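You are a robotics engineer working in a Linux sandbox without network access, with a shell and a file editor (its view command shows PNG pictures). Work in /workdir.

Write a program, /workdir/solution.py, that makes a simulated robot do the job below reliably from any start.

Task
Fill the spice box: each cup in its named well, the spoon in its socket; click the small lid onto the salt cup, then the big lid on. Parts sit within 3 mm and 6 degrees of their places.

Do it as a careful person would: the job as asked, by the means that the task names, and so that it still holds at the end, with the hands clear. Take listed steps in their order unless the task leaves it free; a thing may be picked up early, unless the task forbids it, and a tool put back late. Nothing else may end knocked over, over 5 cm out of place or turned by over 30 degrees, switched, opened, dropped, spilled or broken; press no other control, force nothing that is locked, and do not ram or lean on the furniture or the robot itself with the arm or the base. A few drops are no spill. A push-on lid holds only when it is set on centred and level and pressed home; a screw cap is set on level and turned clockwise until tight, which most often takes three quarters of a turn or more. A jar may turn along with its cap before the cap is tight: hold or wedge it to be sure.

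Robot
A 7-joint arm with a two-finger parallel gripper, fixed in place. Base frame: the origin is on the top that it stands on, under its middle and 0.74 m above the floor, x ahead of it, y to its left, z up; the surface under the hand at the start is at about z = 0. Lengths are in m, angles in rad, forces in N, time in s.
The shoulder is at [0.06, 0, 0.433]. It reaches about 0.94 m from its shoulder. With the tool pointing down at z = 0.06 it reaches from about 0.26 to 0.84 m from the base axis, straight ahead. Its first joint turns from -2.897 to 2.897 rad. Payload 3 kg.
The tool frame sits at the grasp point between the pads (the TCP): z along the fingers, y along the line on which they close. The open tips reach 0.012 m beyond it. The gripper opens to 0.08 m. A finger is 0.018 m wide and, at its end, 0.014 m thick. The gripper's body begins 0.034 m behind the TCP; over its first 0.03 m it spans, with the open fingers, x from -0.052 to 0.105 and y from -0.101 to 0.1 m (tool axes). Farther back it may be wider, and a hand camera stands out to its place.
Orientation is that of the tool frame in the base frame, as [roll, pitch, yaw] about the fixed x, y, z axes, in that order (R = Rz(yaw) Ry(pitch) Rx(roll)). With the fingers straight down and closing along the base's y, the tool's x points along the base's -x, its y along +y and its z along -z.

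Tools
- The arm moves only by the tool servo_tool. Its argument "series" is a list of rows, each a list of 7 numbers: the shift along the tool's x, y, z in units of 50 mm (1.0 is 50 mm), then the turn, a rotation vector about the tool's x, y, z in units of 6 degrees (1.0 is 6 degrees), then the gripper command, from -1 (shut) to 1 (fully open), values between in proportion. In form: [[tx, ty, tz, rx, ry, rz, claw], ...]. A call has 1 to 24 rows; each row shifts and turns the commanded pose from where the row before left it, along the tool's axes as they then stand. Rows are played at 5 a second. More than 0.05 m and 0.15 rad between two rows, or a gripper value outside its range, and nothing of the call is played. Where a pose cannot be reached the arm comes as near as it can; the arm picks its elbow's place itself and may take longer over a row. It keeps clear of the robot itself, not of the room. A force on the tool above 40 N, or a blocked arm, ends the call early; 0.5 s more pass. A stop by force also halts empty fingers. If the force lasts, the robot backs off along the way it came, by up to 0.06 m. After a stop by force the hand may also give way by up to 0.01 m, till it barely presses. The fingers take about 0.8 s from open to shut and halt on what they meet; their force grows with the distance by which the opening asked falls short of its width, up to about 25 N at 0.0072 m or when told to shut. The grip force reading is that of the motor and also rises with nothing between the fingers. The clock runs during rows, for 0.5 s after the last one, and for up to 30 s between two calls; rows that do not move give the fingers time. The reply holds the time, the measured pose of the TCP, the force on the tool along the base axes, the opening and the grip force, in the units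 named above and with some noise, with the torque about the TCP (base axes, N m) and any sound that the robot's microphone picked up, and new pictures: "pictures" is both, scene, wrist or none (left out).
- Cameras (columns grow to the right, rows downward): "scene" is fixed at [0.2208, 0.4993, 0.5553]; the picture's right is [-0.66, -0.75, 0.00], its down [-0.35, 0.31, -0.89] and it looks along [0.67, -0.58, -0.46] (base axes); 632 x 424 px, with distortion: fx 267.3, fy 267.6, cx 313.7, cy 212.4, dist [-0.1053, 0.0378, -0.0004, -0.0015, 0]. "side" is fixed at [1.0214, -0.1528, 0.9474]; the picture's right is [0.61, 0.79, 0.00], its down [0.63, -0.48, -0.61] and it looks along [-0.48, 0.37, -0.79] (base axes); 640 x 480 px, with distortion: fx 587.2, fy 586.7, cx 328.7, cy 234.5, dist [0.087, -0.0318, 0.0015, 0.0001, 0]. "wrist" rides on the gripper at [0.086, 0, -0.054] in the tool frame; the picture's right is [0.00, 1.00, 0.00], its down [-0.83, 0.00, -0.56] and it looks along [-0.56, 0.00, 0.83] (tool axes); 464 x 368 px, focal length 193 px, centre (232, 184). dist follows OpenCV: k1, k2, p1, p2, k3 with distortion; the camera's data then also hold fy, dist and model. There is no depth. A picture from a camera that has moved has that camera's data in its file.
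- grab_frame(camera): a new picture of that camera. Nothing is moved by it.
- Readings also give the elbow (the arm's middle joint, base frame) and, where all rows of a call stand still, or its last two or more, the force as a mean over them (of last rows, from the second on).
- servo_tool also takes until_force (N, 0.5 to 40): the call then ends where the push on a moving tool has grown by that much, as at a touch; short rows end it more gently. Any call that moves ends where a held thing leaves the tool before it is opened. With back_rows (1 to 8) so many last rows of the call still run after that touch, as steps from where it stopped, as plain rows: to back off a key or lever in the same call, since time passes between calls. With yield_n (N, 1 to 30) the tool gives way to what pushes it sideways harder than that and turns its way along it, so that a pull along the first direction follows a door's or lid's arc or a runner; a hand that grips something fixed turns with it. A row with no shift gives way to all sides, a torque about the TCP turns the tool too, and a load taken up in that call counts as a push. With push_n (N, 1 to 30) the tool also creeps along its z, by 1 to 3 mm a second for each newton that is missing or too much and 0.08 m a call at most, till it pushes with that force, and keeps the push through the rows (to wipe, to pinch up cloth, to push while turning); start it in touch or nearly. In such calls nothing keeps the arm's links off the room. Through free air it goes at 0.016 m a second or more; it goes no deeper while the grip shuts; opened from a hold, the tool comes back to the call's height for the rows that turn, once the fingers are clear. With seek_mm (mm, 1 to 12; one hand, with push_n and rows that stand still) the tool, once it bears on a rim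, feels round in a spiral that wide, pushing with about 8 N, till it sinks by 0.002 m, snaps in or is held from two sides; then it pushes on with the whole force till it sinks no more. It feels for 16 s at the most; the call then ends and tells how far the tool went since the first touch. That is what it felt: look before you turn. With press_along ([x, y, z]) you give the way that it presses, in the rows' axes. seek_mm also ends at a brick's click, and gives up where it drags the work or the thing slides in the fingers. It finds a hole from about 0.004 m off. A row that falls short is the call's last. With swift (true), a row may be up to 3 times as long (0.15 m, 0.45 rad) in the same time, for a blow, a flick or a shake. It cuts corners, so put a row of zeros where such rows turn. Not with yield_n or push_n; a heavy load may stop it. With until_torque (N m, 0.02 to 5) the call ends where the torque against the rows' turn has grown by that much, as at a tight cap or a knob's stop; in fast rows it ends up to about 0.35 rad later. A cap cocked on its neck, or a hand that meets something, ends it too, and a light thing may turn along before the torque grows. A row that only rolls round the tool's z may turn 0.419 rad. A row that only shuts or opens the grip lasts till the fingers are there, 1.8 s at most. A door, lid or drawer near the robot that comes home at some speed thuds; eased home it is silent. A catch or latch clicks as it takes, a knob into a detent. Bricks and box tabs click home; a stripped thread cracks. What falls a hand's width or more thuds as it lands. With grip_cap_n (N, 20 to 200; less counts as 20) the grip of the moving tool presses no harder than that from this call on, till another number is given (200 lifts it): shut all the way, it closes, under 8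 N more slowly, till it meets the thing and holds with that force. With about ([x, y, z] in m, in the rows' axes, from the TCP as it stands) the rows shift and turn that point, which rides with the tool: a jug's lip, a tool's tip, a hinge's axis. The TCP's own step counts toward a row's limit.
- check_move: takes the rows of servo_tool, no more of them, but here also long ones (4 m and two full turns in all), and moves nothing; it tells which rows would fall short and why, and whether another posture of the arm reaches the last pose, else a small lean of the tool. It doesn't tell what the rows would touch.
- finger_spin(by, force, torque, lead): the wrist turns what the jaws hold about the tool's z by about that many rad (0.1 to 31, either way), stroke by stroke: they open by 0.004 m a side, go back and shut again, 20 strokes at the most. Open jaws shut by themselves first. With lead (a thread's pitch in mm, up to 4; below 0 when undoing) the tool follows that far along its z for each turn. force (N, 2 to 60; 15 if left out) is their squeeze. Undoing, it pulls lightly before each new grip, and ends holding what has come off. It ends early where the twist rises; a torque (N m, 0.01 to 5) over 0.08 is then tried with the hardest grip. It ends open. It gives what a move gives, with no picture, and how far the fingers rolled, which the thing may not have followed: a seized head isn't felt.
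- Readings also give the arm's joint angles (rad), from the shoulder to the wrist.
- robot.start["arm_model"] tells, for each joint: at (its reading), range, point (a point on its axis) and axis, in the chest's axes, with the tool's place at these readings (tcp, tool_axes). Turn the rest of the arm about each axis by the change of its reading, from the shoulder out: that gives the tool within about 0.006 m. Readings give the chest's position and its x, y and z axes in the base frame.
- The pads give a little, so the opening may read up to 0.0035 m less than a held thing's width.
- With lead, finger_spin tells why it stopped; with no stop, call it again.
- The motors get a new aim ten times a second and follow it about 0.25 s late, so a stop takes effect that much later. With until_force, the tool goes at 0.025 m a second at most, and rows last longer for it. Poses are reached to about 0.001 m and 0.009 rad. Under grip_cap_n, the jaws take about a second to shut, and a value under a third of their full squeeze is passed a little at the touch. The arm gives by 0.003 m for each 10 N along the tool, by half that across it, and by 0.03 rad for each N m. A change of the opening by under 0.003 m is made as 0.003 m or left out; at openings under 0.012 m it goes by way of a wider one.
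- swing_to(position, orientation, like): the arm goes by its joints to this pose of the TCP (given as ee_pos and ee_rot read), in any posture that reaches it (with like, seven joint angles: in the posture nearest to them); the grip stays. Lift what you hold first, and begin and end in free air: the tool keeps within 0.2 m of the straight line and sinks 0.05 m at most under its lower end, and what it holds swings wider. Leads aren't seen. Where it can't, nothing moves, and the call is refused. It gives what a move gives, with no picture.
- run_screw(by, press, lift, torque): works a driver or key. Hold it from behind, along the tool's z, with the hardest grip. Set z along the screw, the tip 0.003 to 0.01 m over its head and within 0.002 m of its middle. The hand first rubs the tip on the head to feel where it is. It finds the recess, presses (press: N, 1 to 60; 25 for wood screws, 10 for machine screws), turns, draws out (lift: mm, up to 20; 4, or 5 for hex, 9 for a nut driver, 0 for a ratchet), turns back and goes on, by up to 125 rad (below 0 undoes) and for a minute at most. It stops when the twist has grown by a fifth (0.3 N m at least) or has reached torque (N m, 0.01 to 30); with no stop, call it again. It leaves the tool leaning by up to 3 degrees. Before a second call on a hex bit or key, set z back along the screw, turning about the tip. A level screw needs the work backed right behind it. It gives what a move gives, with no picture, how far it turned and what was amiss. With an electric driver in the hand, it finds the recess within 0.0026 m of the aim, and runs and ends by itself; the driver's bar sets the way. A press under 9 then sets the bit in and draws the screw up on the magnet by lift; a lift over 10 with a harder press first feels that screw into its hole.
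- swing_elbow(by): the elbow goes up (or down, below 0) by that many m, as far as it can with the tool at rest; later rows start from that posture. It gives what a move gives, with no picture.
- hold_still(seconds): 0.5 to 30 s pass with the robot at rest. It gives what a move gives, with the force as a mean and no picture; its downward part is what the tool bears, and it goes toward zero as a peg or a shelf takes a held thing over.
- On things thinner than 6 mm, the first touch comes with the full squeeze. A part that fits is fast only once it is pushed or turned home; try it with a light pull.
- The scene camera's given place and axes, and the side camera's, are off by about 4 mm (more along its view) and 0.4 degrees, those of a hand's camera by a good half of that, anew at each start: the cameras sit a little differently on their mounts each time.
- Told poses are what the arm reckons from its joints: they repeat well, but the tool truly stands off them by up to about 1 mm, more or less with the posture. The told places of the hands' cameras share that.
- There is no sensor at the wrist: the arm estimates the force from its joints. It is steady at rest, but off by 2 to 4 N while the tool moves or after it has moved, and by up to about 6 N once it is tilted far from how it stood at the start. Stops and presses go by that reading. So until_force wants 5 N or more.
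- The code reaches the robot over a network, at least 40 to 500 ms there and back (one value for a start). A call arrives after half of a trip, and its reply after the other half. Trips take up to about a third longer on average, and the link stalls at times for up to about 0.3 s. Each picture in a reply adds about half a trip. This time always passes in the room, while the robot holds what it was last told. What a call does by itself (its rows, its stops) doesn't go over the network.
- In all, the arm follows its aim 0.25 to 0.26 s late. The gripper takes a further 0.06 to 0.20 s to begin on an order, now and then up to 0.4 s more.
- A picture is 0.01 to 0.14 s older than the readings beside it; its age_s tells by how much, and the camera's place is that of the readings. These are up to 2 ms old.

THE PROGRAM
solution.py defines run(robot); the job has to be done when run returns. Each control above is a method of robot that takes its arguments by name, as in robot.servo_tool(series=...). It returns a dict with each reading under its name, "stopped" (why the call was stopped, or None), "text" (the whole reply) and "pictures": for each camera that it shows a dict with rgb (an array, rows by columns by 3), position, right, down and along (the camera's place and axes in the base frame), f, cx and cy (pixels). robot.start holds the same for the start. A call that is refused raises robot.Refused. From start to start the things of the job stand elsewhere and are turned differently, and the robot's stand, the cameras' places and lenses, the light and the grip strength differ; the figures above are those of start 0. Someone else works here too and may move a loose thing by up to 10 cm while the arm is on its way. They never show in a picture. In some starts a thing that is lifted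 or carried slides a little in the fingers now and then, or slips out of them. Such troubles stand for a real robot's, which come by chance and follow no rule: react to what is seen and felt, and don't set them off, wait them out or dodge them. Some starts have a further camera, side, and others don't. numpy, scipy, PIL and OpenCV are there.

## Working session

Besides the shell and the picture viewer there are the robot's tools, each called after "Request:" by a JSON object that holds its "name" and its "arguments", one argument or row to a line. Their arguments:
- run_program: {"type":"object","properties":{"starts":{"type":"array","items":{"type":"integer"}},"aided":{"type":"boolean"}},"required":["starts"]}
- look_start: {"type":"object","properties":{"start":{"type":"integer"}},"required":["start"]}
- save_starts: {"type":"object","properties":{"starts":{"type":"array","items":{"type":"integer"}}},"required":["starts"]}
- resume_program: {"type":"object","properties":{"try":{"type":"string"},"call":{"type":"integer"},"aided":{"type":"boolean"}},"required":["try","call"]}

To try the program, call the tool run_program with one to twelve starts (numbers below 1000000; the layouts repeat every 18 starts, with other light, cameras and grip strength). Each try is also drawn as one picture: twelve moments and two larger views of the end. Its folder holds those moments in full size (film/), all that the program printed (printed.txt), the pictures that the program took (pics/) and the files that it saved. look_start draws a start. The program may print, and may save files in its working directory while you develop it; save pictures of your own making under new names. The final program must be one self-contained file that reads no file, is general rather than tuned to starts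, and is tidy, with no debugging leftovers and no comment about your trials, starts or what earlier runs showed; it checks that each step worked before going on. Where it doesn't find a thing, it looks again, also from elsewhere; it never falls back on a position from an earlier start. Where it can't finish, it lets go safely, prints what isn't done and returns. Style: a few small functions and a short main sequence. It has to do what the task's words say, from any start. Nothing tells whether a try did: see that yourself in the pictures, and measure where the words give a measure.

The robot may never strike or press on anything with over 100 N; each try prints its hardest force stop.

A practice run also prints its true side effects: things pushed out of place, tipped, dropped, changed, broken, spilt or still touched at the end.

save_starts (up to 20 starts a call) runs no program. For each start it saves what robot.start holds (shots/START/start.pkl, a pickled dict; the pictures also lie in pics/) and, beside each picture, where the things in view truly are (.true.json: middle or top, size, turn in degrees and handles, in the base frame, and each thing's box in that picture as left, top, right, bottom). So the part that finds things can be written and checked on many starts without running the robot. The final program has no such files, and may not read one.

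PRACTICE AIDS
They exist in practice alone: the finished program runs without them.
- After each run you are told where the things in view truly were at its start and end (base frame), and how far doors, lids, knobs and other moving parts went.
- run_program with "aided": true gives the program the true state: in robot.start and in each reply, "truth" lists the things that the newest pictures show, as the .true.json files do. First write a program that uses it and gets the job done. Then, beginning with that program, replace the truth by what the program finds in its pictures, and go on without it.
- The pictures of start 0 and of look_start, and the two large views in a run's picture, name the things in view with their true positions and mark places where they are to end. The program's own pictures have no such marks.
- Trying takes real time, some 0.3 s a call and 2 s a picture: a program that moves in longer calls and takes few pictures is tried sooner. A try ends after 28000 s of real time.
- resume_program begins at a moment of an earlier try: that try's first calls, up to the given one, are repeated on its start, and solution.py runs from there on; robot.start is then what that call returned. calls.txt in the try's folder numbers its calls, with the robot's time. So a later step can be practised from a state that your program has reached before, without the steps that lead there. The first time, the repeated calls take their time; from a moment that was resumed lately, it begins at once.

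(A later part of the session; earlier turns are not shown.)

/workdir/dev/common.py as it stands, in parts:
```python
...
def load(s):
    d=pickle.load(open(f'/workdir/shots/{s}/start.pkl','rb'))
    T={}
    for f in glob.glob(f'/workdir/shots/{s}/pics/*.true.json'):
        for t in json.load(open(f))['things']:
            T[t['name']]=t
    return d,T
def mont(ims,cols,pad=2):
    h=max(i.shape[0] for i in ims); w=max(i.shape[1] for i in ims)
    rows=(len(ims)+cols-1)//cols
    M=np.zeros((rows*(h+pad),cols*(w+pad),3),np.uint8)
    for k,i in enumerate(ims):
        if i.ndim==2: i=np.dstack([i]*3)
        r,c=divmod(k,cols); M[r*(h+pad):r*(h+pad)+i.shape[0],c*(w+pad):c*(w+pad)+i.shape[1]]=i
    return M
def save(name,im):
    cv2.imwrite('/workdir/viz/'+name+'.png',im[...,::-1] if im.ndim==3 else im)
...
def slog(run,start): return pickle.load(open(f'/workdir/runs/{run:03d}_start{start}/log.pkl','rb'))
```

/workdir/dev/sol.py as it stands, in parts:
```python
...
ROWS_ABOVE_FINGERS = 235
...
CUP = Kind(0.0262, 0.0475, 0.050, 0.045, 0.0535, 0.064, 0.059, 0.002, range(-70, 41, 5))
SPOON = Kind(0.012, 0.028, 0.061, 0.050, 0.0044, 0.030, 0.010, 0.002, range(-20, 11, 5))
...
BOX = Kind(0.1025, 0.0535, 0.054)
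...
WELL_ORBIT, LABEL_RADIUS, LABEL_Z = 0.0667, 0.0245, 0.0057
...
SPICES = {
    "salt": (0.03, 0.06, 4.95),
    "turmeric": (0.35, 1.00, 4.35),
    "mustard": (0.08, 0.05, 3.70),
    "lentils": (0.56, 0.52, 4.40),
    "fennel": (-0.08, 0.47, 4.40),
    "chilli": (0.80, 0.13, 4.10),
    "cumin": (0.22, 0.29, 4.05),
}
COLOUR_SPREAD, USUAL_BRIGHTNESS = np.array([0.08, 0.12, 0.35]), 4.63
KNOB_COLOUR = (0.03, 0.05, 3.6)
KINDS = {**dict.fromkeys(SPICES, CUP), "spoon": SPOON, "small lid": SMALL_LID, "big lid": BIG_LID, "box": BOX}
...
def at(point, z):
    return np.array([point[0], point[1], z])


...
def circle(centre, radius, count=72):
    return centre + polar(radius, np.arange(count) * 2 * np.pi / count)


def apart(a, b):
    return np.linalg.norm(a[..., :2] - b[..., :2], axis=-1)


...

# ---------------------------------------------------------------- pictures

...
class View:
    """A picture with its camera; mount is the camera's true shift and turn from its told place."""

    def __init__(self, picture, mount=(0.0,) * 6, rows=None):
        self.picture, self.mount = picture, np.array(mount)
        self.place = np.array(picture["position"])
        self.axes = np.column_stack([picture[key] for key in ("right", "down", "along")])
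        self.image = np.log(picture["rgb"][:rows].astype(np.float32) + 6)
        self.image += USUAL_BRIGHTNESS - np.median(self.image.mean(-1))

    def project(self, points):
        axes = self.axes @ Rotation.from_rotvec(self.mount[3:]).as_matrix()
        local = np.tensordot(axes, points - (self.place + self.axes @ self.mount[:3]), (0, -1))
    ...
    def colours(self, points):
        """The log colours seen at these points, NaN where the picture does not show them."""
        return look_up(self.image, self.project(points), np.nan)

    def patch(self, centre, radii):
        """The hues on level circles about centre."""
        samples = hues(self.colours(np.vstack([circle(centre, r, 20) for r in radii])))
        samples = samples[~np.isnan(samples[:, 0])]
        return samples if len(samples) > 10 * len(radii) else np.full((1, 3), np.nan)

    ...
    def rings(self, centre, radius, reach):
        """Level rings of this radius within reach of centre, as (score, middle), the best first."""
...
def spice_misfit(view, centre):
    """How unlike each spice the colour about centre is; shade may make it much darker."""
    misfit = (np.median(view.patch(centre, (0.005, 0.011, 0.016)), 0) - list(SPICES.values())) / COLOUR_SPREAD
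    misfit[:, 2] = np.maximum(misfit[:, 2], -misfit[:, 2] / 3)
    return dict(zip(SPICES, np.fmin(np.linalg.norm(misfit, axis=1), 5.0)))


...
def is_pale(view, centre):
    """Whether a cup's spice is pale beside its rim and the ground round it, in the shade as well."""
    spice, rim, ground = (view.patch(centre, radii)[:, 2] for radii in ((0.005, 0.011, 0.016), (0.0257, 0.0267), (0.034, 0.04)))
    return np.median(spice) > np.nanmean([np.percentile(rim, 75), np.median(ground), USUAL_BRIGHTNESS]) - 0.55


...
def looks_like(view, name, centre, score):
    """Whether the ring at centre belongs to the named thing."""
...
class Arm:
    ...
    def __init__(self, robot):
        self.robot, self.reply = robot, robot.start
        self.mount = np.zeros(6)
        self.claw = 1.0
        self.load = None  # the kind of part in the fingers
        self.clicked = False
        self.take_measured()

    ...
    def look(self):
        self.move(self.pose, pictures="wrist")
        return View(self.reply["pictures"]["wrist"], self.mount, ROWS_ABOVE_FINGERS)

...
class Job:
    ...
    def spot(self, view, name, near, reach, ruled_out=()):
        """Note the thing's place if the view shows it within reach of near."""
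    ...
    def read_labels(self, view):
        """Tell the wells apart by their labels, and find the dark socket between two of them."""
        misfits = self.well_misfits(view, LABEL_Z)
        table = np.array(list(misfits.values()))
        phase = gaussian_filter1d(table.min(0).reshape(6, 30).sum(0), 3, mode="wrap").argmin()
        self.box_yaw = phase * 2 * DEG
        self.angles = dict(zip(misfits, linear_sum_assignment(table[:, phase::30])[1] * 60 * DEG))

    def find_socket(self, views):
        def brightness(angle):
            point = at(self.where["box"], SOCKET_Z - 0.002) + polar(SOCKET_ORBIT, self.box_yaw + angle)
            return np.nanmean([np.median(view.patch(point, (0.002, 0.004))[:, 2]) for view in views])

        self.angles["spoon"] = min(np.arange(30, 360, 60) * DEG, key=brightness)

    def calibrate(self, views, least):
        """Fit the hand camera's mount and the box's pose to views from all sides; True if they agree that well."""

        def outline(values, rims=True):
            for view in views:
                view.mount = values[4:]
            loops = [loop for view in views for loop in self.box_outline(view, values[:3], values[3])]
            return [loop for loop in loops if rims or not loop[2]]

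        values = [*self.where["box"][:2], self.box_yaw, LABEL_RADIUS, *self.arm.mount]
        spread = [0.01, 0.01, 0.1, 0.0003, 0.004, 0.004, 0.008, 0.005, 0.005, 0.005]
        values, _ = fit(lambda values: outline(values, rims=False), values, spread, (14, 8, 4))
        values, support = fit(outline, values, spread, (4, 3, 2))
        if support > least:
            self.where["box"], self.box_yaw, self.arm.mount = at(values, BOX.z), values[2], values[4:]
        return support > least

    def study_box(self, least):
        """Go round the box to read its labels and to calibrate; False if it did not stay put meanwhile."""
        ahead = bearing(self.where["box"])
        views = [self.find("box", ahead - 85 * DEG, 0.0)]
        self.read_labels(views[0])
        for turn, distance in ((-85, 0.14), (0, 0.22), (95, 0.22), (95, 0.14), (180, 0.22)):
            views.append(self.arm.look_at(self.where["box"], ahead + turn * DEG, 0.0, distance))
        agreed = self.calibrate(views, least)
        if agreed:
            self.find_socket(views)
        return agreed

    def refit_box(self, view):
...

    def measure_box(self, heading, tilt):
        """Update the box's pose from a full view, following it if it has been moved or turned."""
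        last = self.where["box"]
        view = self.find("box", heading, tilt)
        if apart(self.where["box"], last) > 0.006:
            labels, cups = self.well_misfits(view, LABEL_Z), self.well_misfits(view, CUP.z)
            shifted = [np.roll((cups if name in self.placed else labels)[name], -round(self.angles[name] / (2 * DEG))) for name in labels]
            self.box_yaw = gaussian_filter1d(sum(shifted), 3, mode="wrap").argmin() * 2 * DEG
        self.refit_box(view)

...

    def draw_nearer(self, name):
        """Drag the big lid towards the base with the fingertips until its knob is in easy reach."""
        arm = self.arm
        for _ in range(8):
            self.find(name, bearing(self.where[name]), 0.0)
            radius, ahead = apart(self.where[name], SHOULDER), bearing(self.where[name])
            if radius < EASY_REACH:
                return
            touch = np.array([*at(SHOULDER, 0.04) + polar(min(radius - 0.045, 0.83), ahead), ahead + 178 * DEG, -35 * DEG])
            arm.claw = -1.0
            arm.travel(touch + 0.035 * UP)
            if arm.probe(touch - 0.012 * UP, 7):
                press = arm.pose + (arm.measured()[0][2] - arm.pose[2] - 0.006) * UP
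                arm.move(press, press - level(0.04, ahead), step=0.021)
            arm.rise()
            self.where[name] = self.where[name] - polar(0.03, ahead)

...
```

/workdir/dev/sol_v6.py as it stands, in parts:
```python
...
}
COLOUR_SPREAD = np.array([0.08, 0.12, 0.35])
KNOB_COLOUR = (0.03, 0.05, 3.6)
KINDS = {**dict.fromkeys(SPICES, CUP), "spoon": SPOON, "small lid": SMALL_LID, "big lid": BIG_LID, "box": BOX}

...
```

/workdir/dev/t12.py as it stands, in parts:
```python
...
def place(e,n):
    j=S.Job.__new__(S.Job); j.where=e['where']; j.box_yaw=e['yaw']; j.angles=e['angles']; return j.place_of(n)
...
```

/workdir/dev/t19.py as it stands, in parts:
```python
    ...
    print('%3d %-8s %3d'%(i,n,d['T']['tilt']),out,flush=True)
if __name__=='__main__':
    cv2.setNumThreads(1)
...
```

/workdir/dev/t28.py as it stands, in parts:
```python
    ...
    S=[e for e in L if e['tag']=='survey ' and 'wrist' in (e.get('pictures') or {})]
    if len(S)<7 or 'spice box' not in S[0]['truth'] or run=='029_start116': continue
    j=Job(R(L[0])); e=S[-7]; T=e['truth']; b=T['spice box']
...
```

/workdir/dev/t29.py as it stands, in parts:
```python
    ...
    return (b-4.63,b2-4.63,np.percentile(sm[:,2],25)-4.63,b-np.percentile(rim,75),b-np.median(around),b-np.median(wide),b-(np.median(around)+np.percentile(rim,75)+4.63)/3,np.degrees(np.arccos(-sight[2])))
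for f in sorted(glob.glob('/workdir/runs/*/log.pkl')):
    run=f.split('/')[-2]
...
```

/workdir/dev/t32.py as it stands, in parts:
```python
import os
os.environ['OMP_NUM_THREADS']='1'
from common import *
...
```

Request:
{"name": "run_program", "arguments": {
  "starts": [140,141,142,143,144,145,146,147,148,149,150,151],
  "aided": true
}}

```text
start 140: the program ran to its end; ended at 566 s after 253 calls; force stops 0; side effects: none; picture: runs/035_start140/film.png
truly, at the start (base frame, m): spice box middle [0.558, -0.258, 0.027], turned -3.0 degrees; salt cup middle [0.183, -0.306, 0.026], turned -3.0 degrees; turmeric cup middle [0.358, -0.22, 0.026], turned -3.0 degrees; mustard cup middle [0.098, -0.301, 0.026], turned -3.0 degrees; lentils cup middle [0.273, -0.215, 0.026], turned -3.0 degrees; fennel cup middle [0.103, -0.206, 0.026], turned -3.0 degrees; chilli cup middle [0.188, -0.21, 0.026], turned -3.0 degrees; cumin cup middle [0.268, -0.311, 0.026], turned -3.0 degrees; spice spoon middle [0.405, -0.271, 0.032], turned -3.0 degrees; small lid middle [0.352, -0.318, 0.015], turned -3.0 degrees; big lid middle [0.852, -0.262, 0.024], turned 6.0 degrees; blue tray middle [0.24, -0.261, 0.014], turned -3.0 degrees
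truly, at the end (base frame, m): spice box middle [0.557, -0.257, 0.027], turned -3.0 degrees; salt cup middle [0.557, -0.258, 0.028], turned 36.0 degrees; turmeric cup middle [0.624, -0.26, 0.028], turned 6.0 degrees; mustard cup middle [0.594, -0.202, 0.028], turned 57.0 degrees; lentils cup middle [0.527, -0.197, 0.028], turned 17.0 degrees; fennel cup middle [0.49, -0.255, 0.028], turned 46.0 degrees; chilli cup middle [0.522, -0.313, 0.028], turned 52.0 degrees; cumin cup middle [0.587, -0.317, 0.028], turned 25.0 degrees; spice spoon middle [0.562, -0.172, 0.034], turned -2.0 degrees; small lid middle [0.557, -0.258, 0.053], turned 17.0 degrees; big lid middle [0.557, -0.257, 0.068], turned -3.0 degrees; blue tray middle [0.24, -0.262, 0.014], turned -3.0 degrees

start 141: the program ran to its end; ended at 347 s after 171 calls; force stops 0; side effects: none; picture: runs/035_start141/film.png
truly, at the start (base frame, m): spice box middle [0.26, 0.492, 0.027], turned 91.0 degrees; salt cup middle [0.363, 0.11, 0.026], turned 90.0 degrees; turmeric cup middle [0.267, 0.28, 0.026], turned 90.0 degrees; mustard cup middle [0.363, 0.025, 0.026], turned 90.0 degrees; lentils cup middle [0.267, 0.195, 0.026], turned 90.0 degrees; fennel cup middle [0.267, 0.025, 0.026], turned 90.0 degrees; chilli cup middle [0.267, 0.11, 0.026], turned 90.0 degrees; cumin cup middle [0.363, 0.195, 0.026], turned 90.0 degrees; spice spoon middle [0.315, 0.33, 0.032], turned 90.0 degrees; small lid middle [0.365, 0.28, 0.015], turned 90.0 degrees; big lid middle [0.289, 0.76, 0.024], turned 106.0 degrees; blue tray middle [0.315, 0.165, 0.014], turned 90.0 degrees
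truly, at the end (base frame, m): spice box middle [0.26, 0.491, 0.027], turned 91.0 degrees; salt cup middle [0.26, 0.49, 0.028], turned 140.0 degrees; turmeric cup middle [0.258, 0.557, 0.028], turned 100.0 degrees; mustard cup middle [0.202, 0.524, 0.028], turned 160.0 degrees; lentils cup middle [0.203, 0.455, 0.028], turned 105.0 degrees; fennel cup middle [0.262, 0.423, 0.028], turned 170.0 degrees; chilli cup middle [0.32, 0.459, 0.028], turned 165.0 degrees; cumin cup middle [0.317, 0.525, 0.028], turned 115.0 degrees; spice spoon middle [0.174, 0.488, 0.034], turned 91.0 degrees; small lid middle [0.26, 0.49, 0.053], turned 115.0 degrees; big lid middle [0.26, 0.491, 0.068], turned 101.0 degrees; blue tray middle [0.315, 0.165, 0.014], turned 90.0 degrees

start 142: the program ran to its end; ended at 326 s after 179 calls; force stops 0; side effects: none; picture: runs/035_start142/film.png
truly, at the start (base frame, m): spice box middle [0.544, 0.225, 0.027], turned 38.0 degrees; salt cup middle [0.324, -0.12, 0.026], turned 47.0 degrees; turmeric cup middle [0.371, 0.07, 0.026], turned 47.0 degrees; mustard cup middle [0.266, -0.182, 0.026], turned 47.0 degrees; lentils cup middle [0.312, 0.008, 0.026], turned 47.0 degrees; fennel cup middle [0.196, -0.116, 0.026], turned 47.0 degrees; chilli cup middle [0.254, -0.054, 0.026], turned 47.0 degrees; cumin cup middle [0.382, -0.058, 0.026], turned 47.0 degrees; spice spoon middle [0.44, 0.073, 0.032], turned 47.0 degrees; small lid middle [0.442, 0.003, 0.015], turned 47.0 degrees; big lid middle [0.753, 0.406, 0.024], turned 43.0 degrees; blue tray middle [0.327, -0.047, 0.014], turned 47.0 degrees
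truly, at the end (base frame, m): spice box middle [0.544, 0.225, 0.027], turned 38.0 degrees; salt cup middle [0.544, 0.225, 0.028], turned 98.0 degrees; turmeric cup middle [0.596, 0.266, 0.028], turned 61.0 degrees; mustard cup middle [0.535, 0.291, 0.028], turned 122.0 degrees; lentils cup middle [0.481, 0.25, 0.028], turned 77.0 degrees; fennel cup middle [0.491, 0.183, 0.028], turned 91.0 degrees; chilli cup middle [0.554, 0.158, 0.028], turned 116.0 degrees; cumin cup middle [0.606, 0.2, 0.028], turned 76.0 degrees; spice spoon middle [0.49, 0.292, 0.034], turned 39.0 degrees; small lid middle [0.544, 0.225, 0.053], turned 71.0 degrees; big lid middle [0.544, 0.225, 0.068], turned 38.0 degrees; blue tray middle [0.327, -0.047, 0.014], turned 47.0 degrees

start 143: the program ran to its end; ended at 334 s after 177 calls; force stops 0; side effects: none; picture: runs/035_start143/film.png
truly, at the start (base frame, m): spice box middle [0.257, -0.519, 0.027], turned -40.0 degrees; salt cup middle [-0.073, -0.299, 0.026], turned -45.0 degrees; turmeric cup middle [0.115, -0.351, 0.026], turned -45.0 degrees; mustard cup middle [-0.133, -0.239, 0.026], turned -45.0 degrees; lentils cup middle [0.055, -0.291, 0.026], turned -45.0 degrees; fennel cup middle [-0.065, -0.171, 0.026], turned -45.0 degrees; chilli cup middle [-0.005, -0.231, 0.026], turned -45.0 degrees; cumin cup middle [-0.013, -0.359, 0.026], turned -45.0 degrees; spice spoon middle [0.117, -0.421, 0.032], turned -45.0 degrees; small lid middle [0.046, -0.421, 0.015], turned -45.0 degrees; big lid middle [0.424, -0.734, 0.024], turned -32.0 degrees; blue tray middle [0.0, -0.304, 0.014], turned -45.0 degrees
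truly, at the end (base frame, m): spice box middle [0.257, -0.519, 0.027], turned -40.0 degrees; salt cup middle [0.258, -0.519, 0.028], turned -5.0 degrees; turmeric cup middle [0.308, -0.562, 0.028], turned -30.0 degrees; mustard cup middle [0.319, -0.497, 0.028], turned 20.0 degrees; lentils cup middle [0.269, -0.453, 0.028], turned -17.0 degrees; fennel cup middle [0.205, -0.476, 0.028], turned 6.0 degrees; chilli cup middle [0.194, -0.542, 0.028], turned -100.0 degrees; cumin cup middle [0.245, -0.585, 0.028], turned -15.0 degrees; spice spoon middle [0.313, -0.453, 0.034], turned -40.0 degrees; small lid middle [0.258, -0.519, 0.053], turned -21.0 degrees; big lid middle [0.257, -0.519, 0.068], turned 178.0 degrees; blue tray middle [-0.001, -0.305, 0.014], turned -45.0 degrees

start 144: the program ran to its end; ended at 380 s after 206 calls; force stops 0; side effects: none; picture: runs/035_start144/film.png
truly, at the start (base frame, m): spice box middle [0.553, 0.28, 0.027], turned 46.0 degrees; salt cup middle [0.37, -0.073, 0.026], turned 45.0 degrees; turmeric cup middle [0.422, 0.115, 0.026], turned 45.0 degrees; mustard cup middle [0.31, -0.133, 0.026], turned 45.0 degrees; lentils cup middle [0.362, 0.055, 0.026], turned 45.0 degrees; fennel cup middle [0.242, -0.065, 0.026], turned 45.0 degrees; chilli cup middle [0.302, -0.005, 0.026], turned 45.0 degrees; cumin cup middle [0.43, -0.013, 0.026], turned 45.0 degrees; spice spoon middle [0.491, 0.117, 0.032], turned 45.0 degrees; small lid middle [0.491, 0.046, 0.015], turned 45.0 degrees; big lid middle [0.813, 0.408, 0.024], turned 33.0 degrees; blue tray middle [0.375, 0.0, 0.014], turned 45.0 degrees
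truly, at the end (base frame, m): spice box middle [0.551, 0.277, 0.027], turned 46.0 degrees; salt cup middle [0.552, 0.277, 0.028], turned 90.0 degrees; turmeric cup middle [0.599, 0.325, 0.028], turned 65.0 degrees; mustard cup middle [0.534, 0.341, 0.028], turned 111.0 degrees; lentils cup middle [0.486, 0.294, 0.028], turned 48.0 degrees; fennel cup middle [0.505, 0.229, 0.028], turned 110.0 degrees; chilli cup middle [0.57, 0.212, 0.028], turned 112.0 degrees; cumin cup middle [0.616, 0.26, 0.028], turned 70.0 degrees; spice spoon middle [0.49, 0.337, 0.034], turned 45.0 degrees; small lid middle [0.552, 0.277, 0.053], turned 70.0 degrees; big lid middle [0.551, 0.277, 0.068], turned -118.0 degrees; blue tray middle [0.376, -0.001, 0.014], turned 45.0 degrees

start 145: the program ran to its end; ended at 593 s after 224 calls; force stops 0; side effects: none; picture: runs/035_start145/film.png
truly, at the start (base frame, m): spice box middle [0.28, 0.496, 0.027], turned 80.0 degrees; salt cup middle [0.363, 0.11, 0.026], turned 90.0 degrees; turmeric cup middle [0.267, 0.28, 0.026], turned 90.0 degrees; mustard cup middle [0.363, 0.025, 0.026], turned 90.0 degrees; lentils cup middle [0.267, 0.195, 0.026], turned 90.0 degrees; fennel cup middle [0.267, 0.025, 0.026], turned 90.0 degrees; chilli cup middle [0.267, 0.11, 0.026], turned 90.0 degrees; cumin cup middle [0.363, 0.195, 0.026], turned 90.0 degrees; spice spoon middle [0.315, 0.33, 0.032], turned 90.0 degrees; small lid middle [0.365, 0.28, 0.015], turned 90.0 degrees; big lid middle [0.276, 0.784, 0.024], turned 92.0 degrees; blue tray middle [0.315, 0.165, 0.014], turned 90.0 degrees
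truly, at the end (base frame, m): spice box middle [0.28, 0.497, 0.027], turned 80.0 degrees; salt cup middle [0.279, 0.497, 0.028], turned 135.0 degrees; turmeric cup middle [0.291, 0.563, 0.028], turned 105.0 degrees; mustard cup middle [0.228, 0.54, 0.028], turned 160.0 degrees; lentils cup middle [0.217, 0.474, 0.028], turned 123.0 degrees; fennel cup middle [0.27, 0.431, 0.028], turned 159.0 degrees; chilli cup middle [0.332, 0.454, 0.028], turned 167.0 degrees; cumin cup middle [0.343, 0.52, 0.028], turned 124.0 degrees; spice spoon middle [0.196, 0.511, 0.034], turned 80.0 degrees; small lid middle [0.279, 0.497, 0.053], turned 115.0 degrees; big lid middle [0.28, 0.497, 0.068], turned -68.0 degrees; blue tray middle [0.315, 0.165, 0.014], turned 90.0 degrees

start 146: the program ran to its end; ended at 365 s after 188 calls; force stops 0; side effects: none; picture: runs/035_start146/film.png
truly, at the start (base frame, m): spice box middle [0.531, 0.302, 0.027], turned 56.0 degrees; salt cup middle [0.334, -0.037, 0.026], turned 45.0 degrees; turmeric cup middle [0.387, 0.151, 0.026], turned 45.0 degrees; mustard cup middle [0.274, -0.098, 0.026], turned 45.0 degrees; lentils cup middle [0.327, 0.091, 0.026], turned 45.0 degrees; fennel cup middle [0.206, -0.03, 0.026], turned 45.0 degrees; chilli cup middle [0.267, 0.03, 0.026], turned 45.0 degrees; cumin cup middle [0.395, 0.023, 0.026], turned 45.0 degrees; spice spoon middle [0.456, 0.152, 0.032], turned 45.0 degrees; small lid middle [0.456, 0.081, 0.015], turned 45.0 degrees; big lid middle [0.744, 0.467, 0.024], turned 52.0 degrees; blue tray middle [0.339, 0.035, 0.014], turned 45.0 degrees
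truly, at the end (base frame, m): spice box middle [0.53, 0.302, 0.027], turned 56.0 degrees; salt cup middle [0.529, 0.302, 0.028], turned 85.0 degrees; turmeric cup middle [0.568, 0.357, 0.028], turned 54.0 degrees; mustard cup middle [0.5, 0.362, 0.028], turned 55.0 degrees; lentils cup middle [0.462, 0.306, 0.028], turned 65.0 degrees; fennel cup middle [0.492, 0.245, 0.028], turned -76.0 degrees; chilli cup middle [0.558, 0.241, 0.028], turned 140.0 degrees; cumin cup middle [0.597, 0.296, 0.028], turned 75.0 degrees; spice spoon middle [0.459, 0.35, 0.034], turned 55.0 degrees; small lid middle [0.529, 0.302, 0.053], turned 65.0 degrees; big lid middle [0.53, 0.302, 0.068], turned -108.0 degrees; blue tray middle [0.34, 0.035, 0.014], turned 45.0 degrees

start 147: the program ran to its end; ended at 957 s after 399 calls; force stops 0; side effects: none; picture: runs/035_start147/film.png
truly, at the start (base frame, m): spice box middle [0.35, 0.04, 0.027], turned 140.0 degrees; salt cup middle [0.705, -0.188, 0.026], turned 131.0 degrees; turmeric cup middle [0.521, -0.124, 0.026], turned 131.0 degrees; mustard cup middle [0.761, -0.252, 0.026], turned 131.0 degrees; lentils cup middle [0.577, -0.188, 0.026], turned 131.0 degrees; fennel cup middle [0.689, -0.316, 0.026], turned 131.0 degrees; chilli cup middle [0.633, -0.252, 0.026], turned 131.0 degrees; cumin cup middle [0.649, -0.125, 0.026], turned 131.0 degrees; spice spoon middle [0.524, -0.055, 0.032], turned 131.0 degrees; small lid middle [0.594, -0.059, 0.015], turned 131.0 degrees; big lid middle [0.165, 0.271, 0.024], turned 123.0 degrees; blue tray middle [0.632, -0.179, 0.014], turned 131.0 degrees
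truly, at the end (base frame, m): spice box middle [0.349, 0.04, 0.027], turned 139.0 degrees; salt cup middle [0.348, 0.039, 0.028], turned 154.0 degrees; turmeric cup middle [0.297, 0.083, 0.028], turned 135.0 degrees; mustard cup middle [0.761, -0.252, 0.026], turned 131.0 degrees; lentils cup middle [0.336, -0.026, 0.028], turned 147.0 degrees; fennel cup middle [0.399, -0.004, 0.028], turned 154.0 degrees; chilli cup middle [0.411, 0.062, 0.028], turned 175.0 degrees; cumin cup middle [0.362, 0.106, 0.028], turned 159.0 degrees; spice spoon middle [0.524, -0.055, 0.032], turned 131.0 degrees; small lid middle [0.594, -0.059, 0.015], turned 131.0 degrees; big lid middle [0.165, 0.271, 0.024], turned 123.0 degrees
Stopped: the mustard cannot be made out. Not in place: mustard, spoon, small lid, big lid.

start 148: the program ran to its end; ended at 337 s after 176 calls; force stops 0; side effects: none; picture: runs/035_start148/film.png
truly, at the start (base frame, m): spice box middle [0.244, 0.29, 0.027], turned 87.0 degrees; salt cup middle [0.359, -0.106, 0.026], turned 87.0 degrees; turmeric cup middle [0.273, 0.069, 0.026], turned 87.0 degrees; mustard cup middle [0.354, -0.191, 0.026], turned 87.0 degrees; lentils cup middle [0.268, -0.015, 0.026], turned 87.0 degrees; fennel cup middle [0.258, -0.185, 0.026], turned 87.0 degrees; chilli cup middle [0.263, -0.1, 0.026], turned 87.0 degrees; cumin cup middle [0.364, -0.021, 0.026], turned 87.0 degrees; spice spoon middle [0.324, 0.117, 0.032], turned 87.0 degrees; small lid middle [0.371, 0.064, 0.015], turned 87.0 degrees; big lid middle [0.301, 0.581, 0.024], turned 64.0 degrees; blue tray middle [0.314, -0.048, 0.014], turned 87.0 degrees
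truly, at the end (base frame, m): spice box middle [0.243, 0.29, 0.027], turned 88.0 degrees; salt cup middle [0.243, 0.29, 0.028], turned 162.0 degrees; turmeric cup middle [0.245, 0.357, 0.028], turned 142.0 degrees; mustard cup middle [0.186, 0.326, 0.028], turned -173.0 degrees; lentils cup middle [0.184, 0.259, 0.028], turned 147.0 degrees; fennel cup middle [0.24, 0.223, 0.028], turned -178.0 degrees; chilli cup middle [0.299, 0.254, 0.028], turned -104.0 degrees; cumin cup middle [0.303, 0.321, 0.028], turned 142.0 degrees; spice spoon middle [0.157, 0.293, 0.034], turned 89.0 degrees; small lid middle [0.243, 0.29, 0.053], turned 131.0 degrees; big lid middle [0.243, 0.29, 0.068], turned 54.0 degrees; blue tray middle [0.315, -0.05, 0.014], turned 86.0 degrees

start 149: the program ran to its end; ended at 549 s after 238 calls; force stops 0; side effects: none; picture: runs/035_start149/film.png
truly, at the start (base frame, m): spice box middle [0.254, 0.505, 0.027], turned 95.0 degrees; salt cup middle [0.363, 0.11, 0.026], turned 90.0 degrees; turmeric cup middle [0.267, 0.28, 0.026], turned 90.0 degrees; mustard cup middle [0.363, 0.025, 0.026], turned 90.0 degrees; lentils cup middle [0.267, 0.195, 0.026], turned 90.0 degrees; fennel cup middle [0.267, 0.025, 0.026], turned 90.0 degrees; chilli cup middle [0.267, 0.11, 0.026], turned 90.0 degrees; cumin cup middle [0.363, 0.195, 0.026], turned 90.0 degrees; spice spoon middle [0.315, 0.33, 0.032], turned 90.0 degrees; small lid middle [0.365, 0.28, 0.015], turned 90.0 degrees; big lid middle [0.285, 0.781, 0.024], turned 93.0 degrees
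truly, at the end (base frame, m): spice box middle [0.255, 0.507, 0.027], turned 95.0 degrees; salt cup middle [0.255, 0.507, 0.028], turned 140.0 degrees; turmeric cup middle [0.249, 0.574, 0.028], turned 35.0 degrees; mustard cup middle [0.195, 0.535, 0.028], turned 164.0 degrees; lentils cup middle [0.199, 0.468, 0.028], turned 110.0 degrees; fennel cup middle [0.26, 0.44, 0.028], turned 149.0 degrees; chilli cup middle [0.316, 0.478, 0.028], turned 166.0 degrees; cumin cup middle [0.31, 0.546, 0.028], turned 134.0 degrees; spice spoon middle [0.169, 0.5, 0.034], turned 95.0 degrees; small lid middle [0.255, 0.507, 0.053], turned 115.0 degrees; big lid middle [0.255, 0.507, 0.068], turned -68.0 degrees; blue tray middle [0.315, 0.165, 0.014], turned 90.0 degrees

start 150: the program ran to its end; ended at 436 s after 234 calls; force stops 0; side effects: none; picture: runs/035_start150/film.png
truly, at the start (base frame, m): spice box middle [0.548, 0.282, 0.027], turned 50.0 degrees; salt cup middle [0.334, -0.037, 0.026], turned 45.0 degrees; turmeric cup middle [0.387, 0.151, 0.026], turned 45.0 degrees; mustard cup middle [0.274, -0.098, 0.026], turned 45.0 degrees; lentils cup middle [0.327, 0.091, 0.026], turned 45.0 degrees; fennel cup middle [0.206, -0.03, 0.026], turned 45.0 degrees; chilli cup middle [0.267, 0.03, 0.026], turned 45.0 degrees; cumin cup middle [0.395, 0.023, 0.026], turned 45.0 degrees; spice spoon middle [0.456, 0.152, 0.032], turned 45.0 degrees; small lid middle [0.456, 0.081, 0.015], turned 45.0 degrees; big lid middle [0.782, 0.448, 0.024], turned 36.0 degrees
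truly, at the end (base frame, m): spice box middle [0.547, 0.283, 0.027], turned 50.0 degrees; salt cup middle [0.547, 0.282, 0.028], turned 86.0 degrees; turmeric cup middle [0.589, 0.334, 0.028], turned 50.0 degrees; mustard cup middle [0.523, 0.346, 0.028], turned 50.0 degrees; lentils cup middle [0.481, 0.294, 0.028], turned 54.0 degrees; fennel cup middle [0.503, 0.231, 0.028], turned -75.0 degrees; chilli cup middle [0.569, 0.22, 0.028], turned 135.0 degrees; cumin cup middle [0.612, 0.272, 0.028], turned 70.0 degrees; spice spoon middle [0.481, 0.338, 0.034], turned 50.0 degrees; small lid middle [0.547, 0.282, 0.053], turned 65.0 degrees; big lid middle [0.547, 0.283, 0.068], turned 36.0 degrees; blue tray middle [0.339, 0.035, 0.014], turned 45.0 degrees

start 151: the program ran to its end; ended at 461 s after 239 calls; force stops 0; side effects: none; picture: runs/035_start151/film.png
truly, at the start (base frame, m): spice box middle [0.505, -0.258, 0.027], turned -1.0 degrees; salt cup middle [0.093, -0.358, 0.026], turned -2.0 degrees; turmeric cup middle [0.267, -0.269, 0.026], turned -2.0 degrees; mustard cup middle [0.008, -0.355, 0.026], turned -2.0 degrees; lentils cup middle [0.182, -0.266, 0.026], turned -2.0 degrees; fennel cup middle [0.012, -0.259, 0.026], turned -2.0 degrees; chilli cup middle [0.097, -0.262, 0.026], turned -2.0 degrees; cumin cup middle [0.178, -0.362, 0.026], turned -2.0 degrees; spice spoon middle [0.315, -0.319, 0.032], turned -2.0 degrees; small lid middle [0.263, -0.367, 0.015], turned -2.0 degrees; big lid middle [0.77, -0.272, 0.024], turned -9.0 degrees
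truly, at the end (base frame, m): spice box middle [0.505, -0.257, 0.027], turned -1.0 degrees; salt cup middle [0.506, -0.257, 0.028], turned 53.0 degrees; turmeric cup middle [0.572, -0.258, 0.028], turned 23.0 degrees; mustard cup middle [0.54, -0.201, 0.028], turned 73.0 degrees; lentils cup middle [0.473, -0.198, 0.028], turned 24.0 degrees; fennel cup middle [0.437, -0.256, 0.028], turned 63.0 degrees; chilli cup middle [0.47, -0.315, 0.028], turned 42.0 degrees; cumin cup middle [0.537, -0.316, 0.028], turned 37.0 degrees; spice spoon middle [0.507, -0.172, 0.034], turned -3.0 degrees; small lid middle [0.506, -0.257, 0.053], turned 27.0 degrees; big lid middle [0.505, -0.257, 0.068], turned -18.0 degrees; blue tray middle [0.15, -0.313, 0.014], turned -2.0 degrees
```

```bash
cd /workdir/dev; grep -nE "mustard|STUCK" ../runs/035_start147/dbg.txt | cut -c1-130 | head -12
cat > t33.py <<'E'
from common import *
from sol import *
L=slog(35,147)
ims=[]
for e in L:
    p=(e.get('pictures') or {}).get('wrist')
    if p and 'mustard' in e['tag'] and len(ims)<6:
        v=View(p,e['mount'],ROWS_ABOVE_FINGERS); c=at(e['truth']['mustard cup']['centre'],CUP.z)
        im=p['rgb'].copy(); 
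        for u in v.project(circle(e['where']['mustard'],CUP.radius,24)): cv2.circle(im,tuple(int(x) for x in u),1,(255,0,255),-1)
        ims.append(im)
        print(e['n'],e['tag'],np.round(e['ee_pos'],2),e['where']['mustard'])
        for sc,cc in v.rings(c,CUP.radius,0.012)[:1]:
            print('   ',round(sc,2),cc,np.median(v.patch(cc,(0.005,0.011,0.016)),0),is_pale(v,cc),looks_like(v,'mustard',cc,sc))
save('a',mont(ims,3))
E
python3 t33.py
```

```text
2:  37.0 SURVEY {'turmeric': 139, 'mustard': 199, 'lentils': 259, 'fennel': 319, 'chilli': 19, 'cumin': 79, 'spoon': 229}
81: 502.5   SEARCH mustard [ 0.76   -0.2516  0.0475]
82: 518.9   SEARCH mustard [ 0.76   -0.2516  0.0475]
83: 530.0   SEARCH mustard [0.1671 0.2793 0.0475]
85: 550.5   SEARCH mustard [0.0282 0.2025 0.0475]
86: 565.6   SEARCH mustard [0.1671 0.2793 0.0475]
87: 580.7   SEARCH mustard [0.0282 0.2025 0.0475]
88: 580.7   STUCK the mustard cannot be made out
89: 580.7   STUCK the mustard is out of the hand's reach
90: 600.5   SEARCH mustard [0.1671 0.2793 0.0475]
91: 612.7   SEARCH mustard [0.0282 0.2025 0.0475]
92: 625.0   SEARCH mustard [0.1671 0.2793 0.0475]
207 measure_part mustard [ 0.78 -0.19  0.14] [ 0.7587 -0.2516  0.0475]
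    0.91 [ 0.7627 -0.2529  0.0475] [0.1707 0.1544 3.519 ] False False
209 measure_part mustard/search mustard [ 0.75 -0.25  0.26] [ 0.7587 -0.2516  0.0475]
    0.9 [ 0.7593 -0.252   0.0475] [0.1639 0.1493 3.4786] False True
212 measure_part mustard [ 0.73 -0.24  0.15] [ 0.76   -0.2516  0.0475]
    0.91 [ 0.761  -0.252   0.0475] [0.1662 0.1636 3.5296] False False
215 measure_part mustard/search mustard [ 0.75 -0.25  0.26] [ 0.76   -0.2516  0.0475]
    0.9 [ 0.7593 -0.252   0.0475] [0.1647 0.1469 3.4624] False True
217 measure_part mustard [ 0.74 -0.27  0.15] [ 0.76   -0.2516  0.0475]
    0.92 [ 0.7619 -0.2511  0.0475] [0.1747 0.1675 3.3178] False False
219 measure_part mustard/search mustard [ 0.75 -0.25  0.26] [ 0.76   -0.2516  0.0475]
    0.9 [ 0.7593 -0.252   0.0475] [0.1592 0.1533 3.4769] False True
```

View /workdir/viz/a.png

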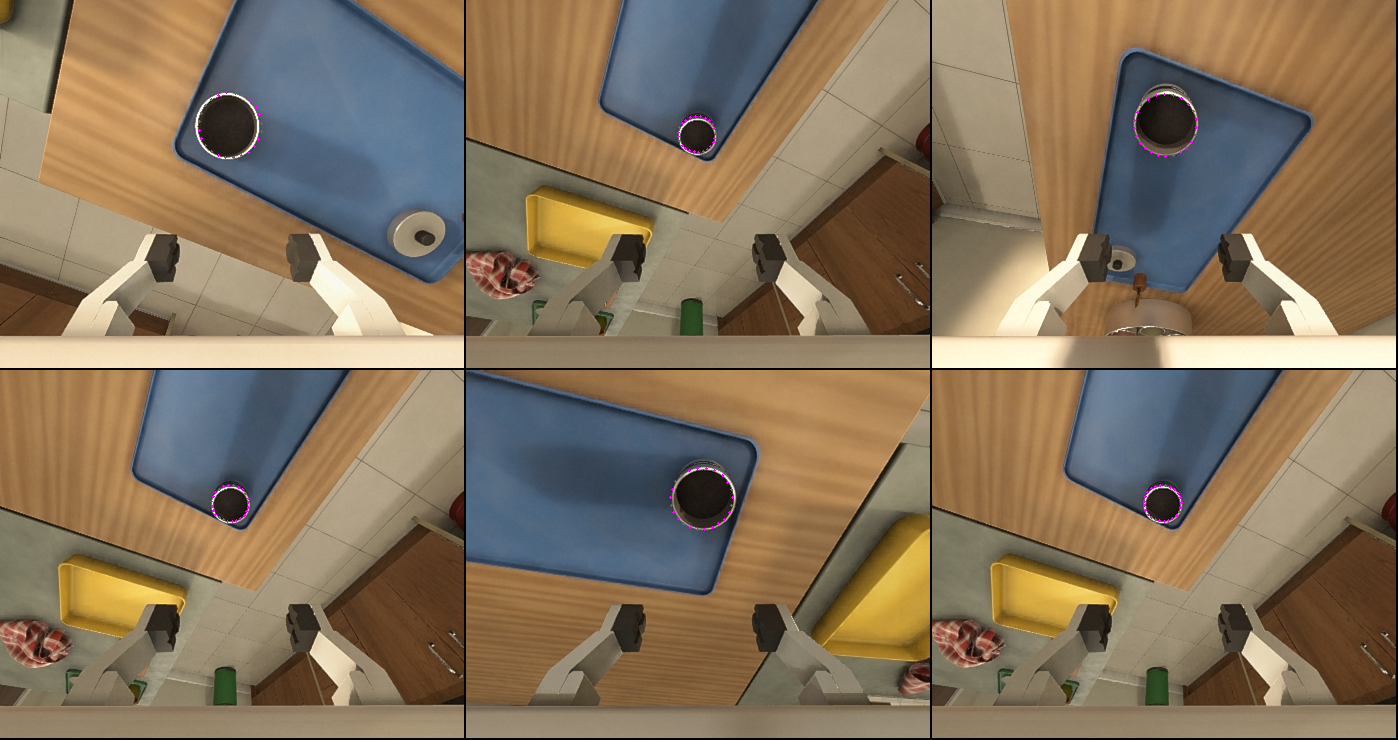

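```bash
cd /workdir/dev; cat > t34.py <<'E'
import os
os.environ['OMP_NUM_THREADS']='1'
from common import *
from sol import *
from collections import defaultdict
R=defaultdict(list)
for f in sorted(glob.glob('/workdir/runs/*/log.pkl')):
    run=f.split('/')[-2]
    if int(run[:3])<15: continue
    L=pickle.load(open(f,'rb'))
    S=[e for e in L if e['tag']=='survey ' and 'wrist' in (e.get('pictures') or {})]
    if len(S)<7 or run in('029_start116','033_start244'): continue
    b=S[-1]['where']['box']; vs=[View(e['pictures']['wrist'],S[-1]['mount'],235) for e in S[-7:-1]]
    white=np.nanmedian(np.vstack([v.patch(at(b,LABEL_Z),(0.014,0.018,0.021)) for v in vs]),0)
    steel=np.nanmedian(np.vstack([v.patch(b,BOX.radius*np.array([0.55,0.7,0.85])) for v in vs]),0)
    for e in L:
        p=(e.get('pictures') or {}).get('wrist'); tag=e['tag'].split('/')[-1]
        if not p or 'truth' not in e or not tag.startswith('measure_part'): continue
        n=tag[13:]
        if n not in SPICES: continue
        t=e['truth'][n+' cup']; c=at(t['centre'],CUP.z)
        if apart(c,e['where'][n])>0.01 or (t.get('tilt') or 0)>3: continue
        R[n].append((*np.median(View(p,e['mount'],235).patch(c,(0.005,0.011,0.016)),0),*white[:2],*steel[:2]))
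np.set_printoptions(precision=3)
for n,r in R.items():
    r=np.array(r); r=r[~np.isnan(r).any(1)]
    a=r[:,:2]-r[:,3:5]; b=r[:,:2]-r[:,5:7]
    print(n,len(r),'raw',r[:,:2].std(0),'white',np.median(a,0),a.std(0),np.percentile(a,[0,100],axis=0).T.ravel(),'steel',b.std(0),'bright',np.percentile(r[:,2],[0,50,100]))
print(np.percentile(r[:,3:],[0,50,100],axis=0))
E
python3 t34.py
```

```text
salt 128 raw [0.03  0.036] white [ 0.005 -0.   ] [0.005 0.015] [-0.005  0.023 -0.033  0.039] steel [0.006 0.015] bright [4.18  4.766 5.031]
turmeric 118 raw [0.032 0.06 ] white [0.327 0.875] [0.006 0.04 ] [0.315 0.348 0.817 1.006] steel [0.006 0.038] bright [3.856 4.25  4.551]
lentils 128 raw [0.035 0.045] white [0.517 0.44 ] [0.009 0.018] [0.492 0.545 0.402 0.507] steel [0.009 0.016] bright [3.936 4.329 4.609]
cumin 126 raw [0.034 0.044] white [0.21  0.266] [0.008 0.021] [0.196 0.237 0.217 0.318] steel [0.007 0.019] bright [3.538 3.891 4.228]
chilli 130 raw [0.04  0.038] white [0.823 0.063] [0.019 0.018] [0.78  0.877 0.037 0.117] steel [0.018 0.016] bright [3.638 4.103 4.281]
mustard 129 raw [0.039 0.047] white [ 0.071 -0.011] [0.01  0.014] [ 0.051  0.107 -0.043  0.031] steel [0.01  0.011] bright [3.288 3.666 3.874]
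fennel 155 raw [0.03  0.038] white [-0.089  0.417] [0.006 0.02 ] [-0.101 -0.059  0.367  0.521] steel [0.006 0.019] bright [3.748 4.293 4.631]
[[-0.052 -0.029 -0.022  0.017]
 [ 0.031  0.071  0.064  0.118]
 [ 0.09   0.145  0.126  0.219]]
```

```bash
cd /workdir/dev; rm views.pkl; python3 - <<'E'
s=open('sol.py').read()
def rep(a,b):
    global s
    assert s.count(a)==1,a
    s=s.replace(a,b)
rep('''    "salt": (0.03, 0.06, 4.95),
    "turmeric": (0.35, 1.00, 4.35),
    "mustard": (0.08, 0.05, 3.70),
    "lentils": (0.56, 0.52, 4.40),
    "fennel": (-0.08, 0.47, 4.40),
    "chilli": (0.80, 0.13, 4.10),
    "cumin": (0.22, 0.29, 4.05),
''','''    "salt": (0.03, 0.07, 4.95),
    "turmeric": (0.35, 0.98, 4.35),
    "mustard": (0.09, 0.06, 3.70),
    "lentils": (0.55, 0.52, 4.40),
    "fennel": (-0.07, 0.48, 4.40),
    "chilli": (0.81, 0.13, 4.10),
    "cumin": (0.23, 0.31, 4.05),
''')
rep('''COLOUR_SPREAD, USUAL_BRIGHTNESS = np.array([0.08, 0.12, 0.35]), 4.63
''','''COLOUR_SPREAD = np.array([0.08, 0.12, 0.35])
USUAL_BRIGHTNESS, USUAL_WHITE = 4.63, np.array([0.043, 0.013, -0.056])
''')
rep('''    """A picture with its camera; mount is the camera's true shift and turn from its told place."""

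    def __init__(self, picture, mount=(0.0,) * 6, rows=None):
''','''    """A picture with its camera; mount is the camera's true shift and turn from its told place, tint its colour cast."""

    def __init__(self, picture, mount=(0.0,) * 6, rows=None, tint=0.0):
''')
rep('''np.median(self.image.mean(-1))
''','''np.median(self.image.mean(-1)) - tint
''')
rep('''        self.mount = np.zeros(6)
''','''        self.mount, self.tint = np.zeros(6), np.zeros(3)
''')
rep('''self.mount, ROWS_ABOVE_FINGERS)''','''self.mount, ROWS_ABOVE_FINGERS, self.tint)''')
rep('''    def calibrate(self, views, least):''','''    def balance_white(self, views):
        """Take the hand camera's colour cast from the salt's white label."""
        label = circle(at(self.where["box"], LABEL_Z), 0.018)
        white = np.nanmedian([view.colours(label) for view in views], (0, 1))
        self.arm.tint = white - white.mean() - USUAL_WHITE

    def calibrate(self, views, least):''')
rep('''            self.find_socket(views)
        return agreed''','''            self.find_socket(views)
            self.balance_white(views)
        return agreed''')
open('sol.py','w').write(s)
E
cat > t35.py <<'E'
# margins of every recognition test in logged close views, with white balance
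import os,sys
os.environ['OMP_NUM_THREADS']='1'
from common import *
from sol import *
from collections import defaultdict
from multiprocessing import Pool
N={**{n: n + " cup" for n in SPICES}, "spoon": "spice spoon", "box": "spice box", "small lid": "small lid", "big lid": "big lid"}
class Rb:
    def __init__(s,d): s.start=d
def one(f):
    run=f.split('/')[-2]; out=[]
    L=pickle.load(open(f,'rb'))
    S=[e for e in L if e['tag']=='survey ' and 'wrist' in (e.get('pictures') or {})]
    if len(S)<7 or run in('029_start116','033_start244') or 'spice box' not in S[-1]['truth']: return out
    j=Job(Rb(L[0])); j.where['box']=S[-1]['where']['box']
    j.balance_white([View(e['pictures']['wrist'],S[-1]['mount'],235) for e in S[-7:-1]])
    e=S[-7]; v=View(e['pictures']['wrist'],e['mount'],235); j.spot(v,'box',j.where['box'],0.02); j.read_labels(v); fin=S[-1]
    out.append(('labels',run,0,True,(np.degrees(max(abs((j.box_yaw+j.angles[n]-fin['yaw']-fin['angles'][n]+np.pi)%(2*np.pi)-np.pi) for n in j.angles)),)))
    for e in L:
        p=(e.get('pictures') or {}).get('wrist')
        if not p or 'truth' not in e or e.get('held'): continue
        tag=e['tag'].split('/')[-1]; names=[]
        for k in ('measure_part ','draw_nearer '):
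            if tag.startswith(k): names=[tag[len(k):]]
        if tag.startswith('measure_box'): names=['box']
        if e is S[-1]: names=[*SPICES,'small lid','spoon']
        for name in names:
            t=e['truth'].get(N[name]); kind=KINDS[name]
            if not t or (t.get('tilt') or 0)>3: continue
            c=at(t['centre'],kind.z)
            if name in e.get('where',{}) and apart(e['where'][name],c)>0.03: continue
            v=View(p,e['mount'],235,j.arm.tint)
            if np.isnan(v.colours(circle(c,kind.radius))[:,0]).mean()>0.12: continue
            cand=[(s,cc) for s,cc in v.rings(c,kind.radius,0.02) if apart(cc,c)<(0.012 if kind.radius>0.1 else 0.007)]
            if not cand: out.append((name,run,e['n'],False,None)); continue
            s,cc=cand[0]; ok=any(looks_like(v,name,x,y) for y,x in cand)
            face=kind.radius*np.array([0.55,0.7,0.85]); sm=v.patch(cc,face); red,yel,br=np.median(sm,0)
            if kind is CUP:
                m=spice_misfit(v,cc); m['mustard' if is_pale(v,cc) else 'salt']=9; x=(s,m[name],min(x for k,x in m.items() if k!=name)-m[name])
            elif kind is BOX: x=(s,red,yel,np.percentile(sm[:,0]+sm[:,1],20))
            elif kind is SPOON: x=(s,red,yel,np.percentile(v.patch(at(cc,0.048),(0.001,0.003))[:,1],70))
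            else: x=(s,red,yel,br-np.median(v.patch(cc+[0,0,0.2*kind.radius],(0.002,0.004))[:,2]),np.mean(abs(np.diff(sm[:,2]))))
            out.append((name,run,e['n'],ok,x))
    return out
if __name__=='__main__':
    cv2.setNumThreads(1)
    with Pool(2) as p: O=sum(p.map(one,[f for f in sorted(glob.glob('/workdir/runs/*/log.pkl')) if int(f.split('/')[-2][:3])>=int(sys.argv[1])],1),[])
    np.set_printoptions(precision=2)
    for n in ['labels',*KINDS]:
        r=[o[4] for o in O if o[0]==n and o[4] is not None]; m=[o[1:3] for o in O if o[0]==n and not o[3]]
        print(n,len(r),' '.join(str(x) for x in np.nanpercentile(r,[0,2,50,98,100],axis=0).T),'MISS',len(m),m[:3])
E
python3 t35.py 15
```

```text
labels 108 [0.   0.06 1.21 6.74 7.89] MISS 0 []
salt 238 [0.66 0.72 0.84 0.88 0.88] [0.06 0.08 0.24 0.76 0.79] [2.1  2.26 3.6  3.96 3.96] MISS 0 []
turmeric 206 [0.82 0.84 0.92 0.94 0.95] [0.09 0.17 0.52 0.94 1.01] [2.79 2.92 3.76 4.38 4.5 ] MISS 0 []
mustard 210 [0.79 0.83 0.91 0.93 0.93] [0.04 0.05 0.26 0.68 0.73] [1.58 1.73 2.4  2.72 2.74] MISS 0 []
lentils 236 [0.85 0.86 0.92 0.94 0.95] [0.03 0.06 0.27 0.5  0.71] [3.51 3.63 4.1  4.41 4.47] MISS 0 []
fennel 191 [0.74 0.79 0.89 0.92 0.93] [0.03 0.08 0.25 0.7  1.19] [2.77 2.95 3.5  3.66 3.72] MISS 0 []
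chilli 231 [0.78 0.81 0.9  0.93 0.94] [0.12 0.17 0.48 1.08 1.24] [3.76 3.92 4.43 4.58 4.59] MISS 0 []
cumin 231 [0.82 0.84 0.91 0.93 0.94] [0.04 0.06 0.24 0.76 1.01] [2.27 2.47 2.78 3.31 3.31] MISS 0 []
spoon 333 [0.37 0.38 0.58 0.81 0.82] [0.23 0.24 0.3  0.37 0.41] [0.19 0.19 0.29 0.37 0.43] [0.58 0.62 0.86 1.03 1.06] MISS 21 [('015_start14', 17), ('015_start9', 17), ('017_start7', 17)]
small lid 204 [0.86 0.87 0.91 0.95 0.95] [-0.06  0.02  0.04  0.05  0.07] [-0.02  0.05  0.09  0.11  0.12] [0.82 0.87 0.98 1.15 1.25] [0.   0.01 0.03 0.08 0.09] MISS 0 []
big lid 249 [0.65 0.66 0.8  0.85 0.86] [0.02 0.03 0.05 0.06 0.1 ] [0.06 0.06 0.11 0.15 0.19] [0.89 0.93 1.08 1.21 1.24] [0.02 0.02 0.03 0.15 0.16] MISS 0 []
box 231 [0.46 0.49 0.6  0.69 0.71] [0.05 0.06 0.1  0.14 0.19] [0.09 0.1  0.14 0.2  0.24] [0.11 0.12 0.15 0.22 0.31] MISS 0 []
```

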